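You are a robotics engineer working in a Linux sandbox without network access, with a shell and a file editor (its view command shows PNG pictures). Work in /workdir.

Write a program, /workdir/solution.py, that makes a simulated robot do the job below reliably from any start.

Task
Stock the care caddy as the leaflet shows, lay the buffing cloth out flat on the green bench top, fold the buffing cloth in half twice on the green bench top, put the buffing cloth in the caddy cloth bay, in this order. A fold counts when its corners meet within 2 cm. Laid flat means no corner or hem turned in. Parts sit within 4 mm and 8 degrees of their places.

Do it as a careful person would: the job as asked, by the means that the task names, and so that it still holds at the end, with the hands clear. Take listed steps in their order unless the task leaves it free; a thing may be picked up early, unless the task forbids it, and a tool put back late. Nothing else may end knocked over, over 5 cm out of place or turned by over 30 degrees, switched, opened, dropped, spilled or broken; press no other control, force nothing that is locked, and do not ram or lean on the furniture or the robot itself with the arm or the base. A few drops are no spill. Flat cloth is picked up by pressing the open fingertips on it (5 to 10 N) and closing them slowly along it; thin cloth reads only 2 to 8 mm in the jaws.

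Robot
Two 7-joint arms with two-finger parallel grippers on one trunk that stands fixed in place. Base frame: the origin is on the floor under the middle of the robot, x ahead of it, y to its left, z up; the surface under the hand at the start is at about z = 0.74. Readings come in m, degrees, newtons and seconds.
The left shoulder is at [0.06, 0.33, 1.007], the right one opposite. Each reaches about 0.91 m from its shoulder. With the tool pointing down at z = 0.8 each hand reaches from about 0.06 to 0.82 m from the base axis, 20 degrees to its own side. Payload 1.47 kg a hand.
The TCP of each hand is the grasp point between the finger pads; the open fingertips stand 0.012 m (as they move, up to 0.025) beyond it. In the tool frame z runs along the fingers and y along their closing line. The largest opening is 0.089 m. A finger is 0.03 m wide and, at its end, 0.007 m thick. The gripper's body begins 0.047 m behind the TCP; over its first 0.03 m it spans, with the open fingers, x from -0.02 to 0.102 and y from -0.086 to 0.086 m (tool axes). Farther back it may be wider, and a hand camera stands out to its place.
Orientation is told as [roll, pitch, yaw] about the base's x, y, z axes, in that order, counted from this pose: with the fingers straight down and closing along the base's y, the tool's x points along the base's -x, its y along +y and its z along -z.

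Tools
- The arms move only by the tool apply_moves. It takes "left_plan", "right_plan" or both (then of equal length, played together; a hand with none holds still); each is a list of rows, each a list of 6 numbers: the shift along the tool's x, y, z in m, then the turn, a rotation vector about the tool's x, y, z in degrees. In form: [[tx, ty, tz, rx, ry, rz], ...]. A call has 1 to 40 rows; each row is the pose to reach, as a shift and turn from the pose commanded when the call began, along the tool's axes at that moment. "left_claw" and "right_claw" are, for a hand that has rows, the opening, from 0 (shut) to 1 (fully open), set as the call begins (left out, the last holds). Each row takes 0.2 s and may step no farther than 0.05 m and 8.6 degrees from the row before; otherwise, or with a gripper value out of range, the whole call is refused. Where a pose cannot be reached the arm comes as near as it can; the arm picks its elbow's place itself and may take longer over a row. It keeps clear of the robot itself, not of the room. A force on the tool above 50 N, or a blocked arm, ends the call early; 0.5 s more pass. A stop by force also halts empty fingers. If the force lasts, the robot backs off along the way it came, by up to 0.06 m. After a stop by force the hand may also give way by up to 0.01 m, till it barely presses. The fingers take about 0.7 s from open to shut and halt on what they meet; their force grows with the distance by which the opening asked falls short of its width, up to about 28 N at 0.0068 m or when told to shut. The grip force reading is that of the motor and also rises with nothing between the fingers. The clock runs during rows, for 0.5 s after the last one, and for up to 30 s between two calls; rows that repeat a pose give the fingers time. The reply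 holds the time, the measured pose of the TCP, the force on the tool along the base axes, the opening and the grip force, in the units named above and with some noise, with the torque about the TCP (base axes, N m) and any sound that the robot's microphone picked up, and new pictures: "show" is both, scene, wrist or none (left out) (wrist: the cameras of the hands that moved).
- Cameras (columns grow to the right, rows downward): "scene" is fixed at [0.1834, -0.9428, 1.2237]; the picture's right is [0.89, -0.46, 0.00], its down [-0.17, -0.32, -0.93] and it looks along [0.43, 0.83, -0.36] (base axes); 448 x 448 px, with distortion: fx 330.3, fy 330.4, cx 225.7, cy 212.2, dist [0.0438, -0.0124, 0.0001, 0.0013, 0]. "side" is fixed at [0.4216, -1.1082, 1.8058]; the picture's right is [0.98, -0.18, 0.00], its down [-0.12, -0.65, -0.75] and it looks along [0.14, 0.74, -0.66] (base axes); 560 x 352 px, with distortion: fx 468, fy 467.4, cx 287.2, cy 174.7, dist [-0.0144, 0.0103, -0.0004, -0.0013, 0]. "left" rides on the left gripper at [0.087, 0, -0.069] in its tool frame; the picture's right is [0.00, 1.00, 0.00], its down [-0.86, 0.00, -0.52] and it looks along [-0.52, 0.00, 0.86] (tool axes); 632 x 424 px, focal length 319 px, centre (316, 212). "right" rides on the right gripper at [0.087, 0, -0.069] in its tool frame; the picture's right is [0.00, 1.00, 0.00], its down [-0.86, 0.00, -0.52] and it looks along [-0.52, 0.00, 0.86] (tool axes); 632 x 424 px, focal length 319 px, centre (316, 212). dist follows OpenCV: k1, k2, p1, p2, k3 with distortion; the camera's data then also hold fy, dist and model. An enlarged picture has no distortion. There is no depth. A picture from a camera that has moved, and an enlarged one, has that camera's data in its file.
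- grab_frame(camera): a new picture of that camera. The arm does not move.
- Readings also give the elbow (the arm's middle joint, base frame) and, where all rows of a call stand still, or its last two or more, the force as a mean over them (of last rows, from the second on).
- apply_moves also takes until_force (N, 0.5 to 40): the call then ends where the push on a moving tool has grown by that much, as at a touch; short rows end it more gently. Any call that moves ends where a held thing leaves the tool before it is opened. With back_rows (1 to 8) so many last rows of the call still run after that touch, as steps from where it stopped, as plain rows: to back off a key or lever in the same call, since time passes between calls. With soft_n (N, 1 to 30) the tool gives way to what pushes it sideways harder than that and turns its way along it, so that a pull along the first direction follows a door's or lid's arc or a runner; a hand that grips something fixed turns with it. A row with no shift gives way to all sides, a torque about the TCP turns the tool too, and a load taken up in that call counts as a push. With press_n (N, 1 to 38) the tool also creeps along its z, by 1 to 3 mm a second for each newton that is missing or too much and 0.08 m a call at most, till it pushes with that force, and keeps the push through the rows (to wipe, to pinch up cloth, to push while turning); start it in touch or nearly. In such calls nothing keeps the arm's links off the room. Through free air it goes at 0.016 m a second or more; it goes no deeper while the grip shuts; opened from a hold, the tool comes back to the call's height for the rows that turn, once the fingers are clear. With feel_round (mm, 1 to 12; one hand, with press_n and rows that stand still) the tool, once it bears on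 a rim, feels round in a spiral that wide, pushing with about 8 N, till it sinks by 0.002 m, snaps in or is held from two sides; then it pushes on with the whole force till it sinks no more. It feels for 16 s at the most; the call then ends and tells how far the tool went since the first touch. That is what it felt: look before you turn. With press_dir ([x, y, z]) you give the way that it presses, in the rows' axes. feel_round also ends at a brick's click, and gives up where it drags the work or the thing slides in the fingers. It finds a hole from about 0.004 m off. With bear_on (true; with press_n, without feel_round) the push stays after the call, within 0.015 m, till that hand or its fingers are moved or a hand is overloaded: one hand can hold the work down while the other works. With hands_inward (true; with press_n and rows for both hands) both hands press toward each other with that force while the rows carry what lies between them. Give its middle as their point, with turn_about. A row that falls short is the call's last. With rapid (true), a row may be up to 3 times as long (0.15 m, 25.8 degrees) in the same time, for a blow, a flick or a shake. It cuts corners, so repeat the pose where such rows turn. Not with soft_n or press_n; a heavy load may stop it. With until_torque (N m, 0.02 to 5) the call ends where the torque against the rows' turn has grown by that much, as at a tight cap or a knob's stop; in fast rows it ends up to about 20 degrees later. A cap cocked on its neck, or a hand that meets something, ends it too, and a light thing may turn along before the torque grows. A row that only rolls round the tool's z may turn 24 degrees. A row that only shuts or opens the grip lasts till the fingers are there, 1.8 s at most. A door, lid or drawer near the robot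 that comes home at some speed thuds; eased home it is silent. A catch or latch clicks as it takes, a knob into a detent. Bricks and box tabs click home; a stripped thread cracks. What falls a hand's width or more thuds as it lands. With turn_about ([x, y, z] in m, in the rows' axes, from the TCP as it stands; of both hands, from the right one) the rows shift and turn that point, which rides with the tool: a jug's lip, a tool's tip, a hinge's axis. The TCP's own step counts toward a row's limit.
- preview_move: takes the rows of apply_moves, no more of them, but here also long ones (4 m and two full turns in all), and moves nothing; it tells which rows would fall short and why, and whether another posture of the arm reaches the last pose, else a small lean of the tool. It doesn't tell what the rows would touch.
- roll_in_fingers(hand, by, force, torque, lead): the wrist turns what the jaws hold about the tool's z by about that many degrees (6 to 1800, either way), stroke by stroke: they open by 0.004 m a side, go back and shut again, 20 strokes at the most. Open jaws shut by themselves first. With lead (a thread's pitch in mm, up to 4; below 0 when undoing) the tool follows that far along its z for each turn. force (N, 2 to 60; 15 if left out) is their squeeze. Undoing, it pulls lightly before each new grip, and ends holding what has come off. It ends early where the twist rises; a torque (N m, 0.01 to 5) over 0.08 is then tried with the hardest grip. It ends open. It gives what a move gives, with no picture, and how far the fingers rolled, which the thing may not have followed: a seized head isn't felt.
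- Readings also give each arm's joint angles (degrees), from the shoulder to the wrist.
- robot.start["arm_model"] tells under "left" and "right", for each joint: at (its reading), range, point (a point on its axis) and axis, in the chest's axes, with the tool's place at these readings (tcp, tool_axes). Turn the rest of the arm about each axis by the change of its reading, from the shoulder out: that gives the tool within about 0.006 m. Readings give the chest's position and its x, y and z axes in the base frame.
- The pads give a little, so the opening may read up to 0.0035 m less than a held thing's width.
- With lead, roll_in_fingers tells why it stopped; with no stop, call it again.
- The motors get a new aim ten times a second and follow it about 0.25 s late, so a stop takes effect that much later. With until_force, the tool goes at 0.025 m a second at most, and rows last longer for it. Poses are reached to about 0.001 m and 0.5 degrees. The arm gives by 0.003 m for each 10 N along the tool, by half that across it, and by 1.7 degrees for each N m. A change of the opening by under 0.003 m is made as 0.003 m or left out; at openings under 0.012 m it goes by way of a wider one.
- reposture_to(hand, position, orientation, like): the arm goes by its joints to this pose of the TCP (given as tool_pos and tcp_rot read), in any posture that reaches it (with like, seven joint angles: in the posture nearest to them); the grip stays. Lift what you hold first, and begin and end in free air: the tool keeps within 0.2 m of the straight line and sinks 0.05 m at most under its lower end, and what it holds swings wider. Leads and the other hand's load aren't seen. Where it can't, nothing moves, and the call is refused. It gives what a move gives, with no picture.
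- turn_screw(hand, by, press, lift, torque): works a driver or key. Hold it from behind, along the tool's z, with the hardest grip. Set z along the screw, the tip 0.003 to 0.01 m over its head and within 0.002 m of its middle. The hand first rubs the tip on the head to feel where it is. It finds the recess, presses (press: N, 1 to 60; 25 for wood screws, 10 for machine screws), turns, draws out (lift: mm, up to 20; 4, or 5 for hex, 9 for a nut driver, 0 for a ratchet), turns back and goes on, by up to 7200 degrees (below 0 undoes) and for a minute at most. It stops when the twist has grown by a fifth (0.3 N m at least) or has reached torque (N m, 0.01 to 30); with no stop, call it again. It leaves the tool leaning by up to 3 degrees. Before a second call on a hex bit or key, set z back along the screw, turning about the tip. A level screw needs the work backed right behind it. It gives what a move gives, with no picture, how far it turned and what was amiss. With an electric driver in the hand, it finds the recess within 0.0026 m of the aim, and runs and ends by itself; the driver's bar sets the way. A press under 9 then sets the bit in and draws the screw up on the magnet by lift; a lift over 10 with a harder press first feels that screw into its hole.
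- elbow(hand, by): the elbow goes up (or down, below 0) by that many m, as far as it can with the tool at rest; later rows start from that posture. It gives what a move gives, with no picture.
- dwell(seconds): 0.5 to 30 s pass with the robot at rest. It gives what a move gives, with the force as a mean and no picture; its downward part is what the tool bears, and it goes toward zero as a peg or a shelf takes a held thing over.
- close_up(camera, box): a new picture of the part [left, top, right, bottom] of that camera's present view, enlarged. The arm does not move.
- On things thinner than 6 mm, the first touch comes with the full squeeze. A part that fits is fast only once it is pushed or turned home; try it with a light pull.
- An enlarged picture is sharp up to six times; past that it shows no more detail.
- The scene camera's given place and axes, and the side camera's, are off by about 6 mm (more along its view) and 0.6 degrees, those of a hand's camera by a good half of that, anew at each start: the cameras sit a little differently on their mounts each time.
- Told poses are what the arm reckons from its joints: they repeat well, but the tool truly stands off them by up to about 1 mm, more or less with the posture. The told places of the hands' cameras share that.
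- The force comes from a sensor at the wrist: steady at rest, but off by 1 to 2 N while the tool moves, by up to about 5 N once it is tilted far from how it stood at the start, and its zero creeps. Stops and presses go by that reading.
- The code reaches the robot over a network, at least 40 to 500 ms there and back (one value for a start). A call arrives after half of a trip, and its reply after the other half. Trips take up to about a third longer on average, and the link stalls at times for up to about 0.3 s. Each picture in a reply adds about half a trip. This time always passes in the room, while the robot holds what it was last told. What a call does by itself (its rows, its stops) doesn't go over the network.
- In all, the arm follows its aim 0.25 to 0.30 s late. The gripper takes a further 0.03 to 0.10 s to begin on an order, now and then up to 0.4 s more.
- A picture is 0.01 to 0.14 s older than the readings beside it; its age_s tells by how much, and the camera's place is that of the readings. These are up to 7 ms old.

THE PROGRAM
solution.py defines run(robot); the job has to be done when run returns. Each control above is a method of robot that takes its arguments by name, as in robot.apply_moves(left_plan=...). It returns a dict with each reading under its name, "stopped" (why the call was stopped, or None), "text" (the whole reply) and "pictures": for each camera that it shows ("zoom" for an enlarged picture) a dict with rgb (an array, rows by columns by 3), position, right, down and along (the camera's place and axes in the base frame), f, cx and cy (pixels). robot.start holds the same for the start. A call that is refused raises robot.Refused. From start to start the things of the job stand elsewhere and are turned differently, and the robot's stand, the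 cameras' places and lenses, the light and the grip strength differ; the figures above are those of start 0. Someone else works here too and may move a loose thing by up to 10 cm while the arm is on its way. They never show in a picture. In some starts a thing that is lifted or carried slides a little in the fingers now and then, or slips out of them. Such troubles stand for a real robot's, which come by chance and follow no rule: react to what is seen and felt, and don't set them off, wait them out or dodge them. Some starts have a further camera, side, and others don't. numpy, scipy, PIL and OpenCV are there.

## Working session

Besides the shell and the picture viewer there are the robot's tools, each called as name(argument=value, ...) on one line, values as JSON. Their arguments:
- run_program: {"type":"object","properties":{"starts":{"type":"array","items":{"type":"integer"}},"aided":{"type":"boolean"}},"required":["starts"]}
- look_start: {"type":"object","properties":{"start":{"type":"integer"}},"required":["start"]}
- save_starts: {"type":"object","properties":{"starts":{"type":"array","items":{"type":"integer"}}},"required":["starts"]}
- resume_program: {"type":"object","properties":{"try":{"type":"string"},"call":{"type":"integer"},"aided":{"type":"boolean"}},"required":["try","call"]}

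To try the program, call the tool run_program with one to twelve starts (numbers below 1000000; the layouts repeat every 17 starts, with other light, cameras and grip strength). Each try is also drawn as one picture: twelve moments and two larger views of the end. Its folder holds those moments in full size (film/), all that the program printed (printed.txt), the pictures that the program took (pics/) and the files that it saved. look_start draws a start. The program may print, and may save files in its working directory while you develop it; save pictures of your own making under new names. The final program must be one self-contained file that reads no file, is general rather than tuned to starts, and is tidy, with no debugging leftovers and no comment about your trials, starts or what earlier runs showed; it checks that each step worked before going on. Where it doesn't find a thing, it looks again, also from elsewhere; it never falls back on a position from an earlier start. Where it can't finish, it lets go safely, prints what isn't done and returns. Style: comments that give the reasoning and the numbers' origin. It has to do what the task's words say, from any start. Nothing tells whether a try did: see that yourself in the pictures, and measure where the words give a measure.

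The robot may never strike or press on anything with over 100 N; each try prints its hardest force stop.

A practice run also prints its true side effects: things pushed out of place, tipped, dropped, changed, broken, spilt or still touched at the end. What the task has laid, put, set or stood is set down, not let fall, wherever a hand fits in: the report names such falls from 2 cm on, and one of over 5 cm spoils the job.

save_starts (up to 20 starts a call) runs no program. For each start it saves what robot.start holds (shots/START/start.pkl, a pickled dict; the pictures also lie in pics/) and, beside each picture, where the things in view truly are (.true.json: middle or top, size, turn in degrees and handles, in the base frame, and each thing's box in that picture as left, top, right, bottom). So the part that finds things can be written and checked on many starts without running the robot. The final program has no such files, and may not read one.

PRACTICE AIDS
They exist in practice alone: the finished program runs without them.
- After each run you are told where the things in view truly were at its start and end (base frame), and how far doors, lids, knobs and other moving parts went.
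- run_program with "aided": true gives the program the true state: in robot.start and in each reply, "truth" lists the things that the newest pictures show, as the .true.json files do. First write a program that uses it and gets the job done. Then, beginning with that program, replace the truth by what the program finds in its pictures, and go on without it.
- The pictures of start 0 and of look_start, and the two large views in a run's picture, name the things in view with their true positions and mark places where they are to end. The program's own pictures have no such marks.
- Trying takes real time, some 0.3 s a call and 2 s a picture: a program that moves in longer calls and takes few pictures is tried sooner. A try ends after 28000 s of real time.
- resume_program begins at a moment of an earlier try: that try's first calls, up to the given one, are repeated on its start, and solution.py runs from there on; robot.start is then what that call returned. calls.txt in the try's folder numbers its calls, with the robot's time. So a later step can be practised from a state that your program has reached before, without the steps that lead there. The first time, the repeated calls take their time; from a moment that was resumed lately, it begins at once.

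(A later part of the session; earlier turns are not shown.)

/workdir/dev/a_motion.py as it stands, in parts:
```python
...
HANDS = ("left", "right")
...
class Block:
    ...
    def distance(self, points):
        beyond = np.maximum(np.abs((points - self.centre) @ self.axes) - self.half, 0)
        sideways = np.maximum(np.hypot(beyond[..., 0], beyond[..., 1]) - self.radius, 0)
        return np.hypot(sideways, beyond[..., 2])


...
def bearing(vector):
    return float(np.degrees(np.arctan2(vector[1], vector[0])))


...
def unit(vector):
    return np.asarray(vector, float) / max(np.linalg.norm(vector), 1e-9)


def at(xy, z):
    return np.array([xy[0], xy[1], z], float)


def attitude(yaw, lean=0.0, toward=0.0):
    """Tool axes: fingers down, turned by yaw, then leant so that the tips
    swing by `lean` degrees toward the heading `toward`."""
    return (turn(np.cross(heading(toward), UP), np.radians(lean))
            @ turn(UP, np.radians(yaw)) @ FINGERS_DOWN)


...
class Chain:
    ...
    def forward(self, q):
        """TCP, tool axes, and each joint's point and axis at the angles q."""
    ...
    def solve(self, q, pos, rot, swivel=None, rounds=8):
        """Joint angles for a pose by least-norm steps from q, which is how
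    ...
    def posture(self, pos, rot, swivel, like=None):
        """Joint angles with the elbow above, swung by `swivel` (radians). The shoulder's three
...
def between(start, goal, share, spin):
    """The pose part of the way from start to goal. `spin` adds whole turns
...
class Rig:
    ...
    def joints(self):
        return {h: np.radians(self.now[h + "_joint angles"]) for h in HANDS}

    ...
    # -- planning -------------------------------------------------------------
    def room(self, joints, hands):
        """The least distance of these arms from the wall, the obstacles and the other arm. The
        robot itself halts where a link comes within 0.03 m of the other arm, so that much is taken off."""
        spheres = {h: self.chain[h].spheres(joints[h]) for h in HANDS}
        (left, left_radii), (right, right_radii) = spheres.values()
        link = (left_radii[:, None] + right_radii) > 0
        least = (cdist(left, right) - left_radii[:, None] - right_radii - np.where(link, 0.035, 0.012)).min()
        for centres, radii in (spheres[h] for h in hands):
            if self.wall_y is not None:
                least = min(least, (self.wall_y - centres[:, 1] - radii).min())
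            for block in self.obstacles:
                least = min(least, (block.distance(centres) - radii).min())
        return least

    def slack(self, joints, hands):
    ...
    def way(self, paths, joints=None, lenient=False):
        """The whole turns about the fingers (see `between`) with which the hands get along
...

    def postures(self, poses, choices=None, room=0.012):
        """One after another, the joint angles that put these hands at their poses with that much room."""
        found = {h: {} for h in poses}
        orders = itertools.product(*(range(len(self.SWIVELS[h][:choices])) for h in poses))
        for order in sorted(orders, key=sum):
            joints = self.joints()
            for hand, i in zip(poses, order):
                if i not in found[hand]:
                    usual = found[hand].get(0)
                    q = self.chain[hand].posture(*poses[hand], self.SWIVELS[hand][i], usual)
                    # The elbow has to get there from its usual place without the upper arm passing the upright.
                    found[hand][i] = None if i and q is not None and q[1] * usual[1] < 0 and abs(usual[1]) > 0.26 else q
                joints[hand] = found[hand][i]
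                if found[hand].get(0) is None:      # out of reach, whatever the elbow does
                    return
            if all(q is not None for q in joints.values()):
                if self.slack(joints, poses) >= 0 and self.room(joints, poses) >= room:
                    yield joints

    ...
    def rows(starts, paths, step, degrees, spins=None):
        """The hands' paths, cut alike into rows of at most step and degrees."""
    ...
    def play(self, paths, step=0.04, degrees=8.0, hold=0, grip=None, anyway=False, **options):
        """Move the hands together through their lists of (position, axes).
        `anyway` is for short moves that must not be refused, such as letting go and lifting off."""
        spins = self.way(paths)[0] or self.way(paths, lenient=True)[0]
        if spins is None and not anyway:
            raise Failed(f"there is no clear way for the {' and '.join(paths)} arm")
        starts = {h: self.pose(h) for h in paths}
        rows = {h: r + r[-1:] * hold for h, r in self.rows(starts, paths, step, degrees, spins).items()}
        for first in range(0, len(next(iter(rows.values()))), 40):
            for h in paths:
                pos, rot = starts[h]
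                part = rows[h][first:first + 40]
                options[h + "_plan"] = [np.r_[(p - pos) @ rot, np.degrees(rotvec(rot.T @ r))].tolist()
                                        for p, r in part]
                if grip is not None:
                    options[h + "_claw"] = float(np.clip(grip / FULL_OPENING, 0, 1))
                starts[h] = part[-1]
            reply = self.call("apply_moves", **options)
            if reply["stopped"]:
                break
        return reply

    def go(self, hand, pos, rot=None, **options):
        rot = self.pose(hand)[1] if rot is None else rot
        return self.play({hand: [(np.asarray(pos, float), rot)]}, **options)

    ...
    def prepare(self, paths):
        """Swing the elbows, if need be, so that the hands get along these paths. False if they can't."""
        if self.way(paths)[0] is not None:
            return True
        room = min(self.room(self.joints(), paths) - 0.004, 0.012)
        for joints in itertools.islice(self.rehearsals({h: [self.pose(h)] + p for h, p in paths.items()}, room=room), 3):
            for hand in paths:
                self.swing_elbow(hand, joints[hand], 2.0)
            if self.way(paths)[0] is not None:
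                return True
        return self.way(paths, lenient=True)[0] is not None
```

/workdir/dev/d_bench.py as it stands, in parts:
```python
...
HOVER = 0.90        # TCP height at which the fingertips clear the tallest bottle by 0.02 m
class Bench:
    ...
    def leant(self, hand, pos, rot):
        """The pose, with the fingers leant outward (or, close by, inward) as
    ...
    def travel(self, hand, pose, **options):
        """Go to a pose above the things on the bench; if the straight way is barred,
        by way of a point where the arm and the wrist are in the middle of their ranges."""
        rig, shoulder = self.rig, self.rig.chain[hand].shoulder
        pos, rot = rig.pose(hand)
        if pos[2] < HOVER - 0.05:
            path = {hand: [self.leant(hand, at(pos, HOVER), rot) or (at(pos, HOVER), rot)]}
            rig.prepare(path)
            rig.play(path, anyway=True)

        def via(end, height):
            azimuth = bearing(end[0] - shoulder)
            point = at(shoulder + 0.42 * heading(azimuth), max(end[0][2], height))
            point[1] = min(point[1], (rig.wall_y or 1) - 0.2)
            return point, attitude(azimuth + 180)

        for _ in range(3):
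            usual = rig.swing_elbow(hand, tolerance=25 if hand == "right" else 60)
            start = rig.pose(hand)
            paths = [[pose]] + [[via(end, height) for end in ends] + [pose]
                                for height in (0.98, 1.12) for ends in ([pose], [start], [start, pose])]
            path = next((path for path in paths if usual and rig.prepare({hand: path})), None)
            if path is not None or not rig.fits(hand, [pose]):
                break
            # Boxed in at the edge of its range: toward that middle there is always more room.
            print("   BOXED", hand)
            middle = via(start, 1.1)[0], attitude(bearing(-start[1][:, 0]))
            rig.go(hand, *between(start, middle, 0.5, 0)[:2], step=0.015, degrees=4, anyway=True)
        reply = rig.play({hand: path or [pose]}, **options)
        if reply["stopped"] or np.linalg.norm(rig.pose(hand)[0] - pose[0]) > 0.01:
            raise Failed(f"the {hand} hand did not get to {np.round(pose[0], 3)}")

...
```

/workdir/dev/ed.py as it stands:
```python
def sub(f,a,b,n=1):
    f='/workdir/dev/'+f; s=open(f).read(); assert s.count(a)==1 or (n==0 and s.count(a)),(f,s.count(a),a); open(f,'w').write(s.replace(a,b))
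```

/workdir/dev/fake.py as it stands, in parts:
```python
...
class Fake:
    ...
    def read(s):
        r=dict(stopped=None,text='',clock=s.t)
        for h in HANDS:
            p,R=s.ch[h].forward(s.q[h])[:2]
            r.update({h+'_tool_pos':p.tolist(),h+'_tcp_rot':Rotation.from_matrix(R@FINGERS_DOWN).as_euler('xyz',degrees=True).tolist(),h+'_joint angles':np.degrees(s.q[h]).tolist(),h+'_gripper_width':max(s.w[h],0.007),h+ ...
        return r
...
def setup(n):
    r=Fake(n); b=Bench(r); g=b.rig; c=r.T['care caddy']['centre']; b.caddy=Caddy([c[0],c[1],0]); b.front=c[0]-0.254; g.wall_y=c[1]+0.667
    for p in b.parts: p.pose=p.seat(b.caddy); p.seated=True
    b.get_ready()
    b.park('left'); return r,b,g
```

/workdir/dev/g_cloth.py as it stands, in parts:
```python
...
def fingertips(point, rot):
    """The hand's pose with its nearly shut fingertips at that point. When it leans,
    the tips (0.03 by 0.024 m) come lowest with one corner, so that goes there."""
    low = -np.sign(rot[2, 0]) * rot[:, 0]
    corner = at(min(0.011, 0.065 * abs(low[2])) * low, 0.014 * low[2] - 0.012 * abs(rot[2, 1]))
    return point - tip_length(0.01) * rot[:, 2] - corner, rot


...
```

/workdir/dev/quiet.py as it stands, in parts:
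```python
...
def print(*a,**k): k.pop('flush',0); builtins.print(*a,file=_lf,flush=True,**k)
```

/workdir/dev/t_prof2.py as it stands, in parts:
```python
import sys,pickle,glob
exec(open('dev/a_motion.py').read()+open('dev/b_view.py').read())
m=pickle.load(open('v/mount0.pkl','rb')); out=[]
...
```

View /workdir/v/a.png

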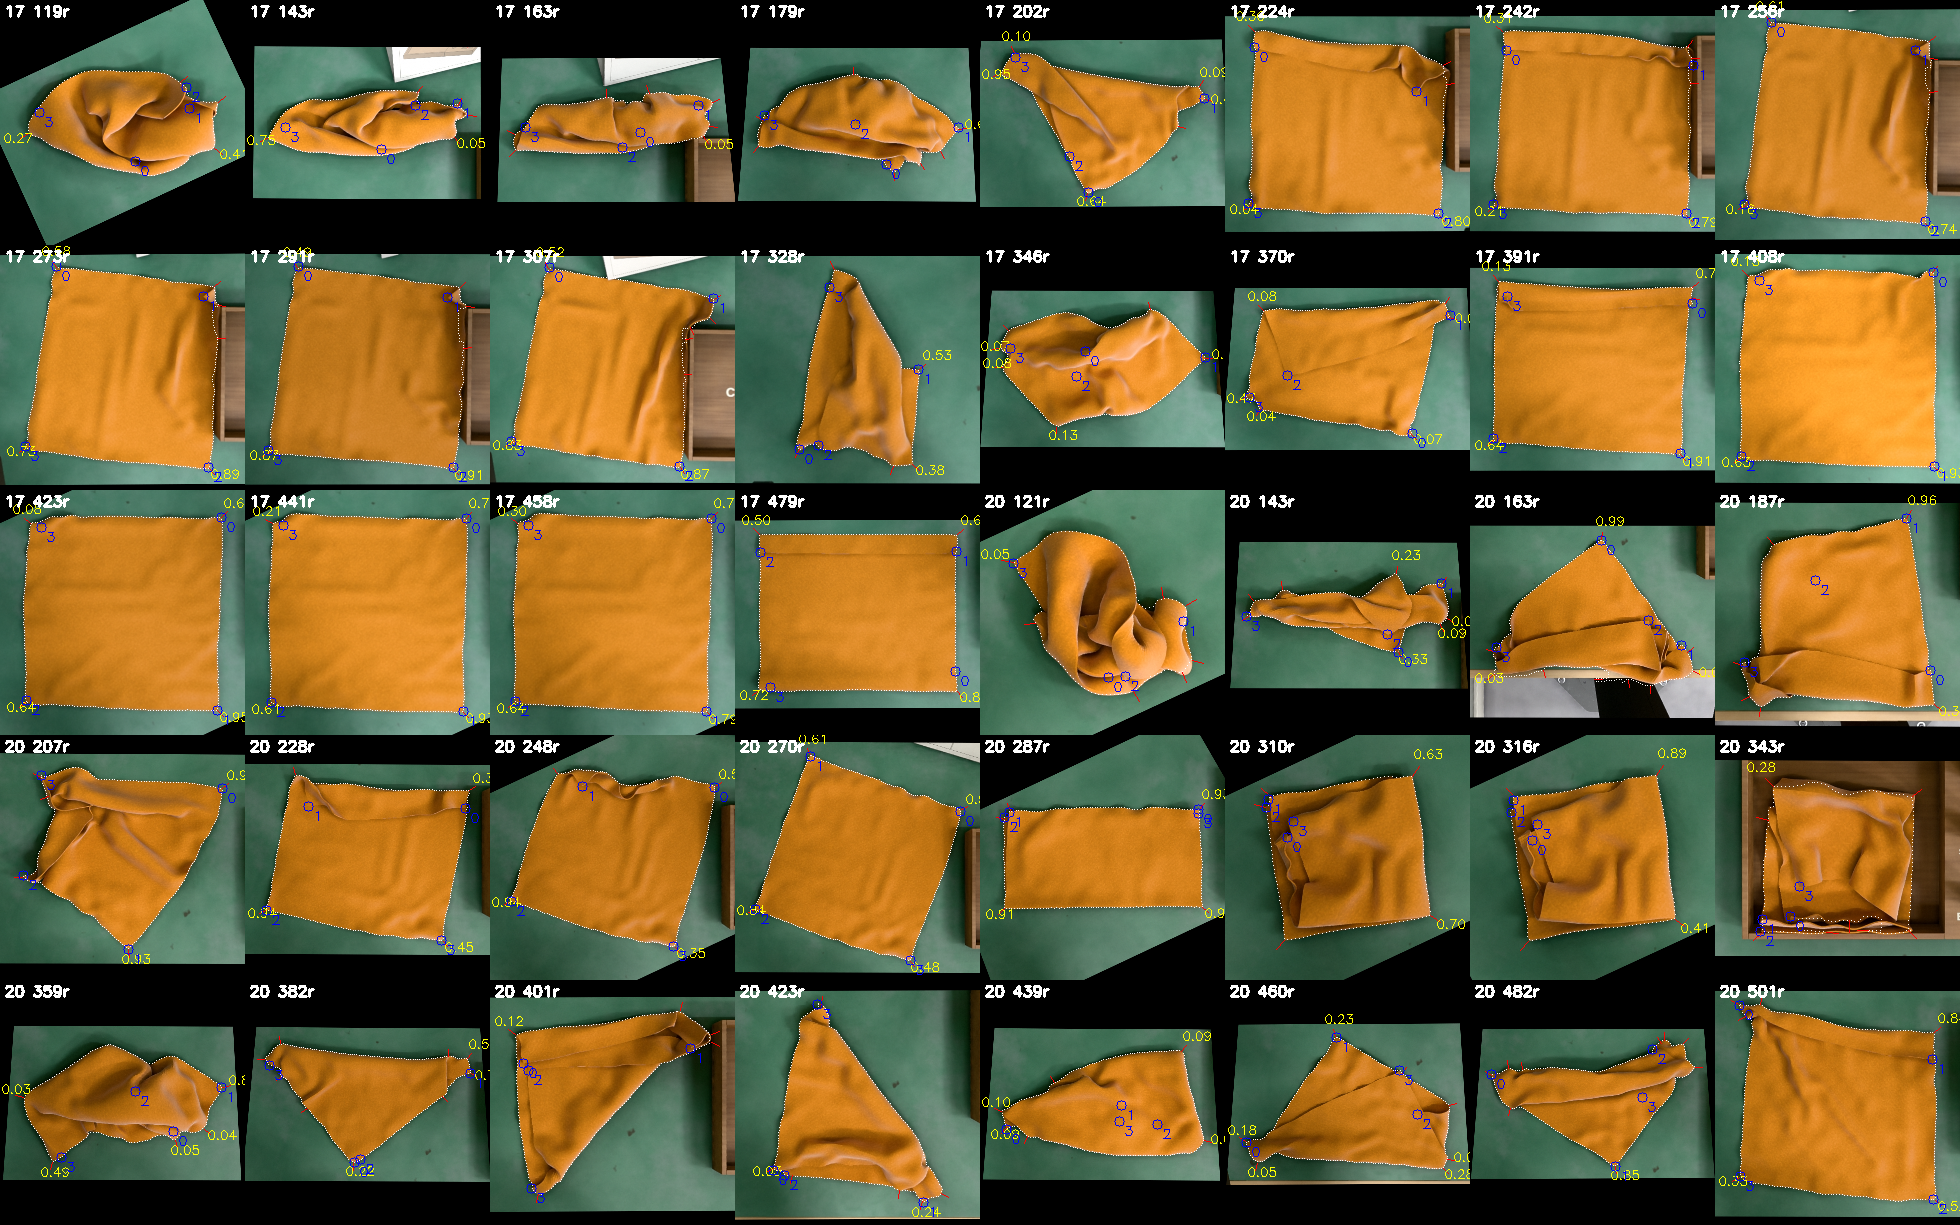

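```bash
cd /workdir; grep -h "LOOK folds=[12]" runs/083_*/log.txt | cut -c1-260; grep -h " scoop " runs/083_*/log.txt | cut -c1-200; cat dev/t_w23.py | head -30
```

```text
#342 t=604 LOOK folds=1 open=0.50 whole=True sides [147, 296, 149, 296] stray 5 mid [603, 160] truth [[669, 311, 741], [647, 27, 741], [675, 15, 760], [660, 306, 762]] 0.5 0.762 apart 36
#366 t=640 LOOK folds=1 open=0.50 whole=True sides [148, 299, 147, 294] stray 12 mid [599, 143] truth [[667, 292, 741], [645, 9, 741], [668, 11, 756], [656, 286, 763]] 0.49 0.775 apart 28
#395 t=690 LOOK folds=2 open=0.31 whole=True sides [152, 164, 197, 146] stray 18 mid [600, 202] truth [[668, 291, 741], [670, 146, 741], [672, 262, 749], [664, 285, 759]] 0.32 0.769 apart 145
#411 t=712 LOOK folds=2 open=0.28 whole=True sides [156, 148, 166, 150] stray 7 mid [581, 221] truth [[657, 297, 741], [631, 181, 745], [657, 267, 750], [652, 292, 758]] 0.28 0.768 apart 119
#426 t=732 LOOK folds=2 open=0.28 whole=True sides [158, 147, 168, 151] stray 7 mid [577, 209] truth [[654, 284, 741], [627, 167, 745], [654, 253, 749], [650, 278, 759]] 0.29 0.765 apart 120
#207 t=383 LOOK folds=1 open=0.51 whole=True sides [148, 295, 148, 297] stray 3 mid [550, 164] truth [[625, 16, 742], [617, 12, 743], [618, 308, 741], [617, 307, 760]] 0.5 0.76 apart 19
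#233 t=428 LOOK folds=2 open=0.25 whole=True sides [148, 148, 150, 148] stray 3 mid [549, 289] truth [[618, 362, 752], [565, 295, 751], [623, 355, 741], [626, 358, 754]] 0.26 0.777 apart 88
#259 t=480 LOOK folds=2 open=0.23 whole=True sides [148, 137, 146, 137] stray 5 mid [578, -139] truth [[516, -64, 757], [517, -76, 759], [516, -62, 747], [517, -61, 757]] 0.24 0.769 apart 18
#287 t=511 LOOK folds=1 open=0.51 whole=True sides [148, 297, 148, 294] stray 8 mid [506, 163] truth [[579, 21, 750], [575, 301, 755], [567, 311, 741], [574, 20, 748]] 0.5 0.756 apart 19
#310 t=546 LOOK folds=2 open=0.25 whole=True sides [145, 149, 147, 153] stray 5 mid [510, 278] truth [[529, 340, 745], [567, 356, 754], [559, 363, 741], [545, 334, 747]] 0.26 0.783 apart 42
#316 t=558 LOOK folds=2 open=0.25 whole=True sides [141, 149, 147, 153] stray 4 mid [511, 278] truth [[529, 340, 745], [567, 356, 754], [559, 363, 741], [545, 334, 747]] 0.26 0.783 apart 42
#343 t=604 LOOK folds=2 open=0.23 whole=True sides [148, 133, 144, 147] stray 13 mid [506, -128] truth [[455, -83, 776], [454, -57, 783], [439, -54, 772], [479, -90, 759]] 0.25 0.783 apart 55
#504 t=888 LOOK folds=1 open=0.51 whole=True sides [150, 295, 147, 303] stray 9 mid [506, 161] truth [[575, 310, 741], [551, 30, 741], [571, 10, 742], [562, 292, 766]] 0.49 0.766 apart 33
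#335 t=579 LOOK folds=1 open=0.49 whole=True sides [140, 295, 147, 298] stray 5 mid [509, 211] truth [[578, 65, 744], [571, 70, 741], [573, 361, 741], [572, 359, 744]] 0.49 0.757 apart 9
#356 t=615 LOOK folds=2 open=0.31 whole=True sides [145, 167, 212, 144] stray 16 mid [508, 269] truth [[564, 359, 748], [577, 180, 741], [576, 358, 741], [577, 356, 743]] 0.31 0.768 apart 180
#372 t=638 LOOK folds=2 open=0.31 whole=True sides [148, 164, 210, 145] stray 15 mid [503, 267] truth [[559, 357, 749], [573, 179, 741], [569, 357, 741], [571, 355, 743]] 0.31 0.767 apart 179
#386 t=660 LOOK folds=2 open=0.31 whole=True sides [144, 148, 169, 214] stray 22 mid [524, 270] truth [[570, 366, 749], [614, 198, 741], [580, 368, 741], [582, 366, 743]] 0.32 0.766 apart 174
#457 t=849 LOOK folds=1 open=0.51 whole=True sides [149, 294, 148, 299] stray 8 mid [508, 260] truth [[575, 406, 741], [581, 116, 743], [573, 113, 745], [572, 403, 741]] 0.49 0.752 apart 9
#482 t=896 LOOK folds=2 open=0.26 whole=True sides [149, 147, 149, 152] stray 4 mid [505, 340] truth [[573, 415, 742], [575, 415, 749], [566, 411, 749], [570, 412, 741]] 0.27 0.758 apart 11
#510 t=948 LOOK folds=2 open=0.24 whole=True sides [147, 137, 149, 139] stray 7 mid [521, -35] truth [[452, 38, 747], [449, 34, 755], [464, 34, 755], [450, 33, 747]] 0.25 0.771 apart 16
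#492 t=941 LOOK folds=1 open=0.50 whole=True sides [293, 148, 295, 148] stray 8 mid [507, 161] truth [[578, 16, 750], [574, 14, 744], [576, 310, 741], [579, 284, 742]] 0.49 0.76 apart 26
#346 t=764 LOOK folds=1 open=0.49 whole=True sides [148, 291, 143, 298] stray 9 mid [604, 263] truth [[670, 409, 741], [674, 121, 741], [645, 115, 741], [640, 398, 741]] 0.49 0.757 apart 32
#370 t=811 LOOK folds=2 open=0.25 whole=True sides [143, 149, 150, 151] stray 5 mid [603, 338] truth [[671, 414, 741], [669, 394, 751], [629, 394, 763], [641, 403, 741]] 0.26 0.777 apart 51
#397 t=867 LOOK folds=2 open=0.24 whole=True sides [153, 146, 144, 141] stray 6 mid [621, -38] truth [[555, 41, 748], [564, 27, 750], [576, 11, 776], [553, 38, 747]] 0.26 0.776 apart 46
#354 t=625 scoop l[605, 41, 742] yaw181 ln2 sw-28 F[-0.1, -1.7, 4.6] w2.0
#378 t=661 scoop l[603, 20, 743] yaw181 ln2 sw-27 F[-0.6, -1.2, 5.5] w8.4
#382 t=670 scoop l[603, 22, 743] yaw201 ln2 sw-30 F[-0.2, -0.7, 5.0] w4.4
#219 t=405 scoop l[551, 43, 742] yaw180 ln2 sw-29 F[-0.7, -1.5, 4.3] w2.7
#245 t=452 scoop l[548, 269, 747] yaw178 ln2 sw-34 F[0.1, -1.7, 6.0] w9.2
#299 t=531 scoop l[510, 43, 742] yaw181 ln2 sw-30 F[0.1, -1.4, 5.4] w2.9
#330 t=580 scoop l[517, 257, 744] yaw187 ln2 sw-38 F[0.0, -1.3, 4.7] w10.1
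#515 t=906 scoop l[507, 39, 742] yaw180 ln2 sw-37 F[1.3, -0.3, 4.0] w2.3
#345 t=597 scoop l[511, 91, 742] yaw180 ln2 sw-34 F[0.3, -1.8, 5.0] w7.4
#467 t=868 scoop l[511, 142, 742] yaw181 ln2 sw-40 F[1.1, -2.3, 3.7] w8.0
#471 t=878 scoop l[511, 142, 742] yaw201 ln2 sw-42 F[0.3, -1.3, 4.6] w7.1
#496 t=921 scoop l[507, 322, 744] yaw181 ln2 sw-31 F[1.1, -2.6, 5.8] w10.8
#502 t=960 scoop l[505, 43, 742] yaw179 ln2 sw-33 F[-1.0, 0.2, 4.2] w2.0
#358 t=789 scoop l[606, 142, 742] yaw180 ln2 sw-29 F[0.6, -1.3, 5.5] w2.7
#383 t=836 scoop l[608, 320, 744] yaw181 ln2 sw-30 F[-0.2, -0.1, 4.1] w6.3
exec(open('/workdir/dev/fake.py').read())
r,b,g=setup(6); ch=g.chain['left']; g.wall_y=0.478
P=fingertips(np.array([0.485,0.235,0.756]),attitude(180))
u=ch.posture(*P,np.radians(-30)); q=ch.posture(*P,np.radians(-17),u)
def rep(q,t): J=dict(g.joints(),left=q); print(t,np.degrees(q).round(),'sw',round(np.degrees(ch.swivel(ch.forward(q)[2]))),'slack',round(g.slack(J,['left']),2),'room',round(g.room(J,['left']),3),ch.forward(q)[2][3])
rep(u,'usual')
for tw in (q,ch.posture(*P,np.radians(-17))):
  q=tw; rep(q,'laid')
  for p in [(0.45,0.235,0.78),(0.41,0.235,0.773),(0.41,0.235,0.82),(0.41,0.235,0.86),(0.41,0.235,0.9)]:
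    q=ch.solve(q,np.array(p),P[1]); rep(q,p)
for s in (-17,-30,-45,-60):
    q=ch.posture(np.array((0.41,0.235,0.82)),P[1],np.radians(s),u); rep(q,s); rep(ch.solve(ch.solve(q,np.array((0.41,0.235,0.86)),P[1]),np.array((0.41,0.235,0.9)),P[1]),'   up')
rep(np.radians([ 62., -14., -40., 140., -17.,  54.,  30.]),'stuck')
```

```bash
cd /workdir; time python3 dev/t_plan.py 10 15 2>&1 | cut -c1-250; S=330x220 python3 dev/rows.py 087 088 092 093 >/dev/null
```

```text
start 10 0.428 0.014 [ 0.885 -0.14   0.232]
  trail view [-0.02 -0.01]   l:yaw180 ln0 sw-31   l:yaw180 ln0 sw-28 -> None cpu0.8 sim28 rep1
  near view [-0.03  0.  ]  [0, 1, 250, 0]   r:yaw270 ln0 sw-0 l:yaw270 ln0 sw-31 span0.28   r:yaw270 ln10 sw1 l:yaw270 ln0 sw-39 -> True cpu2.0 sim40 rep4
  far view [-0.03  0.  ]  [0, -1, 250, 0]   r:yaw270 ln30 sw-16 l:yaw270 ln0 sw-45 span0.27   r:yaw270 ln0 sw-0 l:yaw270 ln0 sw-33 -> True cpu3.3 sim42 rep4
  wipefar view [-0.03  0.  ]  [682, 268, 0] [682, 54, 0] -> True cpu2.5 sim34 rep4
  wipenear view [-0.03  0.  ]  [528, 268, 180] [528, 54, 180] -> True cpu0.7 sim34 rep4
  wipec0 view [-0.03  0.  ]  [509, 267, 135] -> True cpu1.0 sim30 rep2
  wipec1 view [-0.03  0.  ]  [509, 55, -135] -> True cpu0.4 sim26 rep3
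  wipec2 view [-0.03  0.  ]  [721, 55, -45] -> True cpu0.8 sim20 rep1
  wipec3 view [-0.03  0.  ]  [721, 267, 45] -> True cpu1.2 sim23 rep1
  fold1 view [-0.03  0.  ]  [90, 180, 20]   r:yaw270 ln0 sw-0 l:yaw270 ln0 sw-32   r:yaw270 ln0 sw-0 l:yaw270 ln0 sw-31 -> None cpu1.3 sim43 rep7
  fold2 view [-0.03  0.  ]  [6]   l:yaw180 ln2 sw-31   l:yaw180 ln0 sw-28 -> None cpu1.5 sim37 rep2
  bay view [-0.03 -0.08]  [0, -90]   r:yaw179 ln20 sw6   r:yaw270 ln0 sw-11 -> None cpu3.4 sim47 rep4
start 15 0.228 0.064 [0.654 0.028 0.105]
  trail view [ 0.06 -0.05]   l:yaw180 ln0 sw-43   l:yaw180 ln0 sw-28 -> None cpu0.6 sim26 rep1
  near view [ 0.06 -0.08]  [0, 1, 220, 0]   r:yaw270 ln0 sw-0 l:yaw270 ln0 sw-28 span0.27   r:yaw270 ln0 sw3 l:yaw270 ln0 sw-44 -> True cpu3.0 sim41 rep5
  far view [-0.02 -0.01]  [0, -1, 250, 0]   r:yaw270 ln0 sw-0 l:yaw270 ln0 sw-33 span0.27   r:yaw270 ln0 sw-1 l:yaw270 ln0 sw-22 -> True cpu1.4 sim37 rep2
  wipefar view [-0.02 -0.01]  [504, 318, 0] [504, 104, 0] -> True cpu0.6 sim29 rep2
  wipenear view [-0.02 -0.01]  [350, 318, 180] [350, 104, 180] -> True cpu0.5 sim27 rep1
  wipec0 view [-0.02 -0.01]  [331, 317, 135] -> True cpu0.6 sim27 rep1
  wipec1 view [-0.02 -0.01]  [331, 105, -135] -> True cpu0.5 sim27 rep3
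  wipec2 view [-0.02 -0.01]  [543, 105, -45] -> True cpu0.3 sim18 rep0
  wipec3 view [-0.02 -0.01]  [543, 317, 45] -> True cpu1.3 sim25 rep2
  fold1 view [ 0.06 -0.08]  [90, 180, 20]   r:yaw270 ln0 sw-2 l:yaw270 ln0 sw-39   r:yaw270 ln0 sw-2 l:yaw270 ln0 sw-35 -> None cpu0.9 sim36 rep4
  fold2 view [0.06 0.03]  [6]   l:yaw180 ln2 sw-28   l:yaw180 ln0 sw-34 -> None cpu1.3 sim34 rep1
  bay view [-0.02 -0.09]  [9, -90]   l:yaw180 ln2 sw-27   l:yaw270 ln0 sw-66 -> None cpu1.5 sim45 rep3
real	0m33.450s
user	0m32.986s
sys	0m0.402s
```

View /workdir/v/a.png

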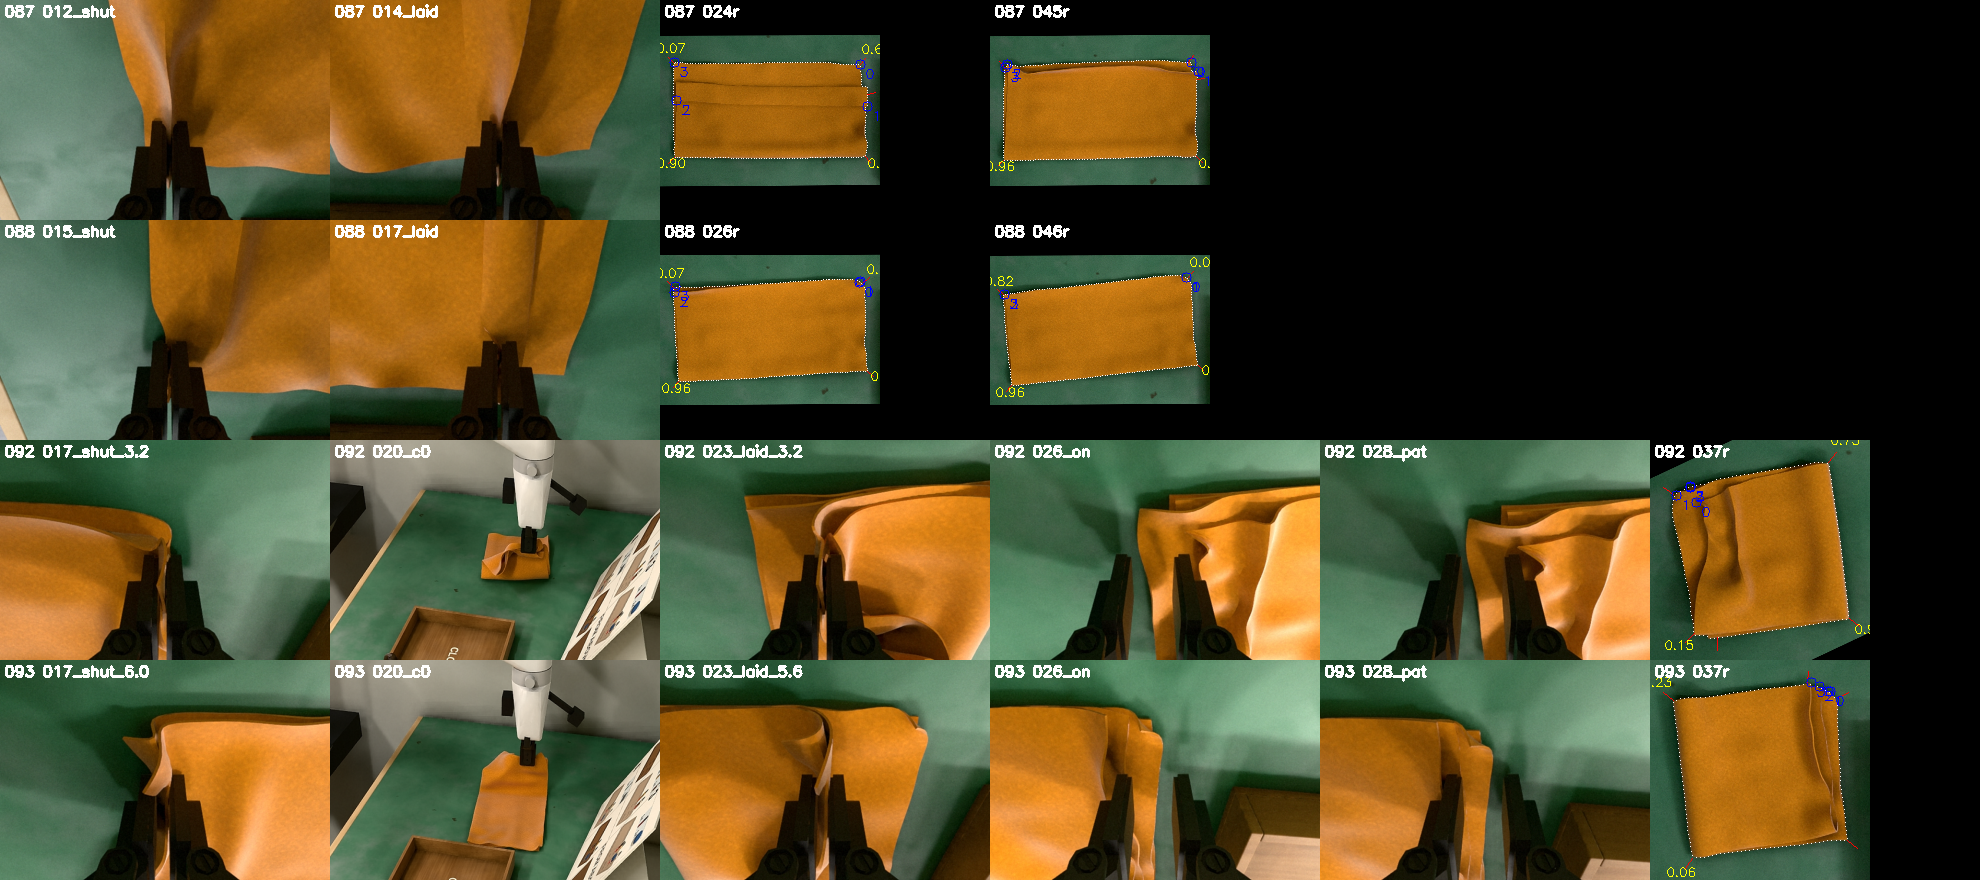

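```bash
cd /workdir; sed -n 140,262p runs/083_start19/calls.txt | cut -c1-150 | awk '{printf "%s | ", $0} NR%2==0{print ""}'; cat runs/088_start2/log.txt | cut -c1-220
```

```text
140 259.1 s apply_moves | 141 260.6 s apply_moves | 
142 263.0 s apply_moves | 143 264.5 s apply_moves | 
144 266.2 s apply_moves | 145 269.4 s apply_moves | 
146 270.9 s apply_moves | 147 273.7 s apply_moves | 
148 273.9 s grab_frame | 149 274.3 s close_up | 
150 277.5 s apply_moves | 151 278.7 s reposture_to | 
152 281.1 s apply_moves | 153 282.5 s reposture_to | 
154 284.3 s apply_moves | 155 285.8 s apply_moves | 
156 287.4 s apply_moves | 157 288.9 s apply_moves | 
158 290.1 s apply_moves | 159 291.3 s apply_moves | 
160 293.0 s apply_moves | 161 294.3 s apply_moves | 
162 295.8 s apply_moves | 163 297.2 s apply_moves | 
164 298.5 s reposture_to | 165 301.1 s apply_moves | 
166 303.5 s apply_moves | 167 306.3 s apply_moves | 
168 306.6 s grab_frame | 169 307.0 s close_up | 
170 312.4 s apply_moves | 171 313.8 s reposture_to | 
172 316.4 s apply_moves | 173 318.0 s apply_moves | 
174 319.6 s apply_moves | 175 321.2 s apply_moves | 
176 322.6 s apply_moves | 177 323.8 s apply_moves | 
178 325.0 s apply_moves | 179 326.2 s apply_moves | 
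180 327.4 s apply_moves | 181 328.8 s apply_moves | 
182 330.1 s apply_moves | 183 331.4 s reposture_to | 
184 334.2 s apply_moves | 185 336.0 s reposture_to | 
186 340.2 s apply_moves | 187 340.5 s grab_frame | 
188 340.9 s close_up | 189 343.0 s reposture_to | 
190 345.6 s apply_moves | 191 348.9 s apply_moves | 
192 350.2 s reposture_to | 193 351.4 s reposture_to | 
194 353.1 s apply_moves | 195 354.6 s apply_moves | 
196 356.2 s apply_moves | 197 362.8 s apply_moves | 
198 368.6 s apply_moves | 199 370.0 s apply_moves | 
200 371.5 s apply_moves | 201 373.1 s apply_moves | 
202 374.3 s apply_moves | 203 377.5 s apply_moves | 
204 379.7 s apply_moves | 205 383.2 s apply_moves | 
206 383.4 s grab_frame | 207 383.8 s close_up | 
208 388.8 s apply_moves | 209 390.2 s reposture_to | 
210 393.1 s apply_moves | 211 394.3 s reposture_to | 
212 395.9 s apply_moves | 213 397.5 s apply_moves | 
214 399.1 s apply_moves | 215 400.3 s apply_moves | 
216 401.4 s apply_moves | 217 402.6 s apply_moves | 
218 403.9 s apply_moves | 219 405.4 s apply_moves | 
220 405.7 s close_up | 221 409.8 s apply_moves | 
222 411.2 s apply_moves | 223 413.0 s apply_moves | 
224 414.4 s apply_moves | 225 415.6 s apply_moves | 
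226 416.9 s reposture_to | 227 418.9 s apply_moves | 
228 420.9 s reposture_to | 229 422.4 s reposture_to | 
230 423.7 s reposture_to | 231 428.1 s apply_moves | 
232 428.4 s grab_frame | 233 428.8 s close_up | 
234 432.7 s apply_moves | 235 433.1 s grab_frame | 
236 436.7 s apply_moves | 237 438.8 s apply_moves | 
238 440.4 s apply_moves | 239 441.9 s apply_moves | 
240 443.5 s apply_moves | 241 444.7 s apply_moves | 
242 446.5 s apply_moves | 243 448.2 s apply_moves | 
244 449.9 s apply_moves | 245 451.5 s apply_moves | 
246 451.8 s close_up | 247 461.1 s apply_moves | 
248 462.9 s apply_moves | 249 464.5 s apply_moves | 
250 465.7 s apply_moves | 251 466.9 s apply_moves | 
252 468.1 s apply_moves | 253 469.4 s apply_moves | 
254 470.8 s apply_moves | 255 474.8 s apply_moves | 
256 476.4 s reposture_to | 257 479.8 s apply_moves | 
258 480.1 s grab_frame | 259 480.5 s close_up | 
260 483.1 s apply_moves | f1 06:01:29
#4 t=313 LOOK folds=0 open=0.99 whole=True sides [298, 290, 292, 295] stray 7 mid [543, 162] truth [[683, 17, 743], [401, 8, 741], [395, 301, 741], [691, 308, 747]] 0.98 0.752 apart 
{'pics': 1, 'scoop': 1}
[0.0024, 0.0019]
#17 t=334 laid r[661, 34, 750] yaw271 ln0 sw3 F[-0.1, 2.2, 0.9] w1.9 l[664, 293, 752] yaw272 ln1 sw-51 F[-0.2, -2.3, 0.2] w2.4
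#26 t=348 LOOK folds=1 open=0.50 whole=True sides [147, 295, 145, 300] stray 9 mid [628, 164] truth [[703, 23, 741], [702, 24, 751], [684, 309, 758], [695, 312, 745]] 0.5 0.758 apart 17
#46 t=382 LOOK folds=1 open=0.50 whole=True sides [146, 296, 147, 299] stray 9 mid [637, 163] truth [[720, 25, 741], [718, 28, 751], [691, 312, 753], [693, 315, 743]] 0.51 0.754 apart 11
rt 100 71.0 06:03:08
```

```bash
cd /workdir; cat dev/ed.py; cat > /tmp/e1.py <<'E'
exec(open('/workdir/dev/ed.py').read())
sub('a_motion.py','''    def room(self, joints, hands):
        """The least distance of these arms from the wall, the obstacles and the other arm. The
        robot itself halts where a link comes within 0.03 m of the other arm, so that much is taken off."""
        spheres = {h: self.chain[h].spheres(joints[h]) for h in HANDS}
        (left, left_radii), (right, right_radii) = spheres.values()
        link = (left_radii[:, None] + right_radii) > 0
        least = (cdist(left, right) - left_radii[:, None] - right_radii - np.where(link, 0.035, 0.012)).min()
        for centres, radii in (spheres[h] for h in hands):
            if self.wall_y is not None:
                least = min(least, (self.wall_y - centres[:, 1] - radii).min())
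            for block in self.obstacles:
                least = min(least, (block.distance(centres) - radii).min())
        return least
''','''    def off_the_room(self, centres, radii):
        """The least distance of these spheres from the wall and the obstacles."""
        wall = np.inf if self.wall_y is None else (self.wall_y - centres[:, 1] - radii).min()
        return min([wall] + [(block.distance(centres) - radii).min() for block in self.obstacles])

    def room(self, joints, hands):
        """The least distance of these arms from the wall, the obstacles and the other arm. The
        robot itself halts where a link comes within 0.03 m of the other arm, so that much is taken off."""
        spheres = {h: self.chain[h].spheres(joints[h]) for h in HANDS}
        (left, left_radii), (right, right_radii) = spheres.values()
        link = (left_radii[:, None] + right_radii) > 0
        least = (cdist(left, right) - left_radii[:, None] - right_radii - np.where(link, 0.035, 0.012)).min()
        return min([least] + [self.off_the_room(*spheres[h]) for h in hands])
''')
sub('a_motion.py','''    def postures(self, poses''','''    def harmless(self, paths):
        """Whether the arms touch nothing on these paths, though they may fall short or swing their elbows."""
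        for hand, poses in self.rows({h: self.pose(h) for h in paths}, paths, 0.01, 4.0).items():
            chain, q = self.chain[hand], self.joints()[hand]
            least = min(self.off_the_room(*chain.spheres(q)) - 0.001, 0.003)
            for pose in poses:
                nearer = chain.solve(q, *pose)
                q = q if nearer is None else nearer
                if self.off_the_room(*chain.spheres(q)) < least:
                    return False
        return True

    def postures(self, poses''')
sub('a_motion.py','''        `anyway` is for short moves that must not be refused, such as letting go and lifting off."""
        spins = self.way(paths)[0] or self.way(paths, lenient=True)[0]
        if spins is None and not anyway:''','''        `anyway` is for short moves, such as letting go, that need not go well as long as they are harmless."""
        spins = self.way(paths)[0] or self.way(paths, lenient=True)[0]
        if spins is None and not (anyway and self.harmless(paths)):''')
sub('a_motion.py','''        return self.way(paths, lenient=True)[0] is not None
''','''        return self.way(paths, lenient=True)[0] is not None

    def insist(self, *choices, **options):
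        """A short move that has to be made: the first of these paths that is clear, or else is harmless."""
        paths = next(filter(self.prepare, choices), None) or next(filter(self.harmless, choices), choices[0])
        return self.play(paths, anyway=True, **options)
''')
sub('d_bench.py','''        if pos[2] < HOVER - 0.05:
            path = {hand: [self.leant(hand, at(pos, HOVER), rot) or (at(pos, HOVER), rot)]}
            rig.prepare(path)
            rig.play(path, anyway=True)
''','''        # Toward the middle of its reach an arm always has more room.
        ease = unit(at(pos - shoulder, 0)) * np.sign(0.5 - np.linalg.norm((pos - shoulder)[:2]))
        if pos[2] < HOVER - 0.05:
            rig.insist({hand: [self.leant(hand, at(pos, HOVER), rot) or (at(pos, HOVER), rot)]},
                       {hand: [(at(pos + 0.08 * ease, HOVER), rot)]})
''')
sub('d_bench.py','''            # Boxed in at the edge of its range: toward that middle there is always more room.
            print("   BOXED", hand)
            middle = via(start, 1.1)[0], attitude(bearing(-start[1][:, 0]))
            rig.go(hand, *between(start, middle, 0.5, 0)[:2], step=0.015, degrees=4, anyway=True)
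''','''            # It is boxed in at the edge of its range.
            print("   BOXED", hand)
            middle = via(start, 1.1)[0], attitude(bearing(-start[1][:, 0]))
            rig.insist({hand: [between(start, middle, 0.5, 0)[:2]]}, {hand: [(start[0] + 0.08 * ease, start[1])]},
                       step=0.015, degrees=4)
''')
E
python3 /tmp/e1.py; grep -n "anyway" dev/[a-h]_*.py
```

```text
def sub(f,a,b,n=1):
    f='/workdir/dev/'+f; s=open(f).read(); assert s.count(a)==1 or (n==0 and s.count(a)),(f,s.count(a),a); open(f,'w').write(s.replace(a,b))
dev/a_motion.py:365:    def play(self, paths, step=0.04, degrees=8.0, hold=0, grip=None, anyway=False, **options):
dev/a_motion.py:367:        `anyway` is for short moves, such as letting go, that need not go well as long as they are harmless."""
dev/a_motion.py:369:        if spins is None and not (anyway and self.harmless(paths)):
dev/a_motion.py:444:        return self.play(paths, anyway=True, **options)
dev/g_cloth.py:178:                      for hand, way in ways.items()}, step=0.01, grip=opening, hold=1, anyway=True, press_n=press)
dev/g_cloth.py:218:        self.rig.play({hand: path[-1:] for hand, path in paths.items()}, step=0.01, anyway=True)
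dev/g_cloth.py:230:        rig.play(paths, step=0.02, anyway=True)
dev/g_cloth.py:509:                rig.go(hand, self.fingertip(hand) - tip_length(0.01) * rot[:, 2], rot, anyway=True)
```

```bash
cd /workdir; cat > /tmp/t.py <<'E'
exec(open('/workdir/dev/fake.py').read())
r,b,g=setup(6); ch=g.chain['left']
for p in [(0.41,0.235,0.756),(0.6,0.2,0.756),(0.35,0.1,0.756)]:
  P=fingertips(np.array(p),attitude(180)); u=ch.posture(*P,np.radians(-30))
  for a,c in ((-20,-45),(-35,-60),(-20,-32)):
    qa,qc=(ch.posture(*P,np.radians(s),u) for s in (a,c))
    print(p,a,c,(ch.forward((qa+qc)/2)[0]-P[0])*1e3)
E
python3 /tmp/t.py
```

```text
(0.41, 0.235, 0.756) -20 -45 [-5.347  7.938 -2.218]
(0.41, 0.235, 0.756) -35 -60 [-3.617  5.279 -1.167]
(0.41, 0.235, 0.756) -20 -32 [-1.42   2.18  -0.717]
(0.6, 0.2, 0.756) -20 -45 [ -7.944  10.704 -14.225]
(0.6, 0.2, 0.756) -35 -60 [-4.904  9.84  -8.75 ]
(0.6, 0.2, 0.756) -20 -32 [-2.09   2.467 -3.931]
(0.35, 0.1, 0.756) -20 -45 [-2.113 10.033 -3.349]
(0.35, 0.1, 0.756) -35 -60 [-1.287  6.62  -1.604]
(0.35, 0.1, 0.756) -20 -32 [-0.565  2.732 -1.09 ]
```

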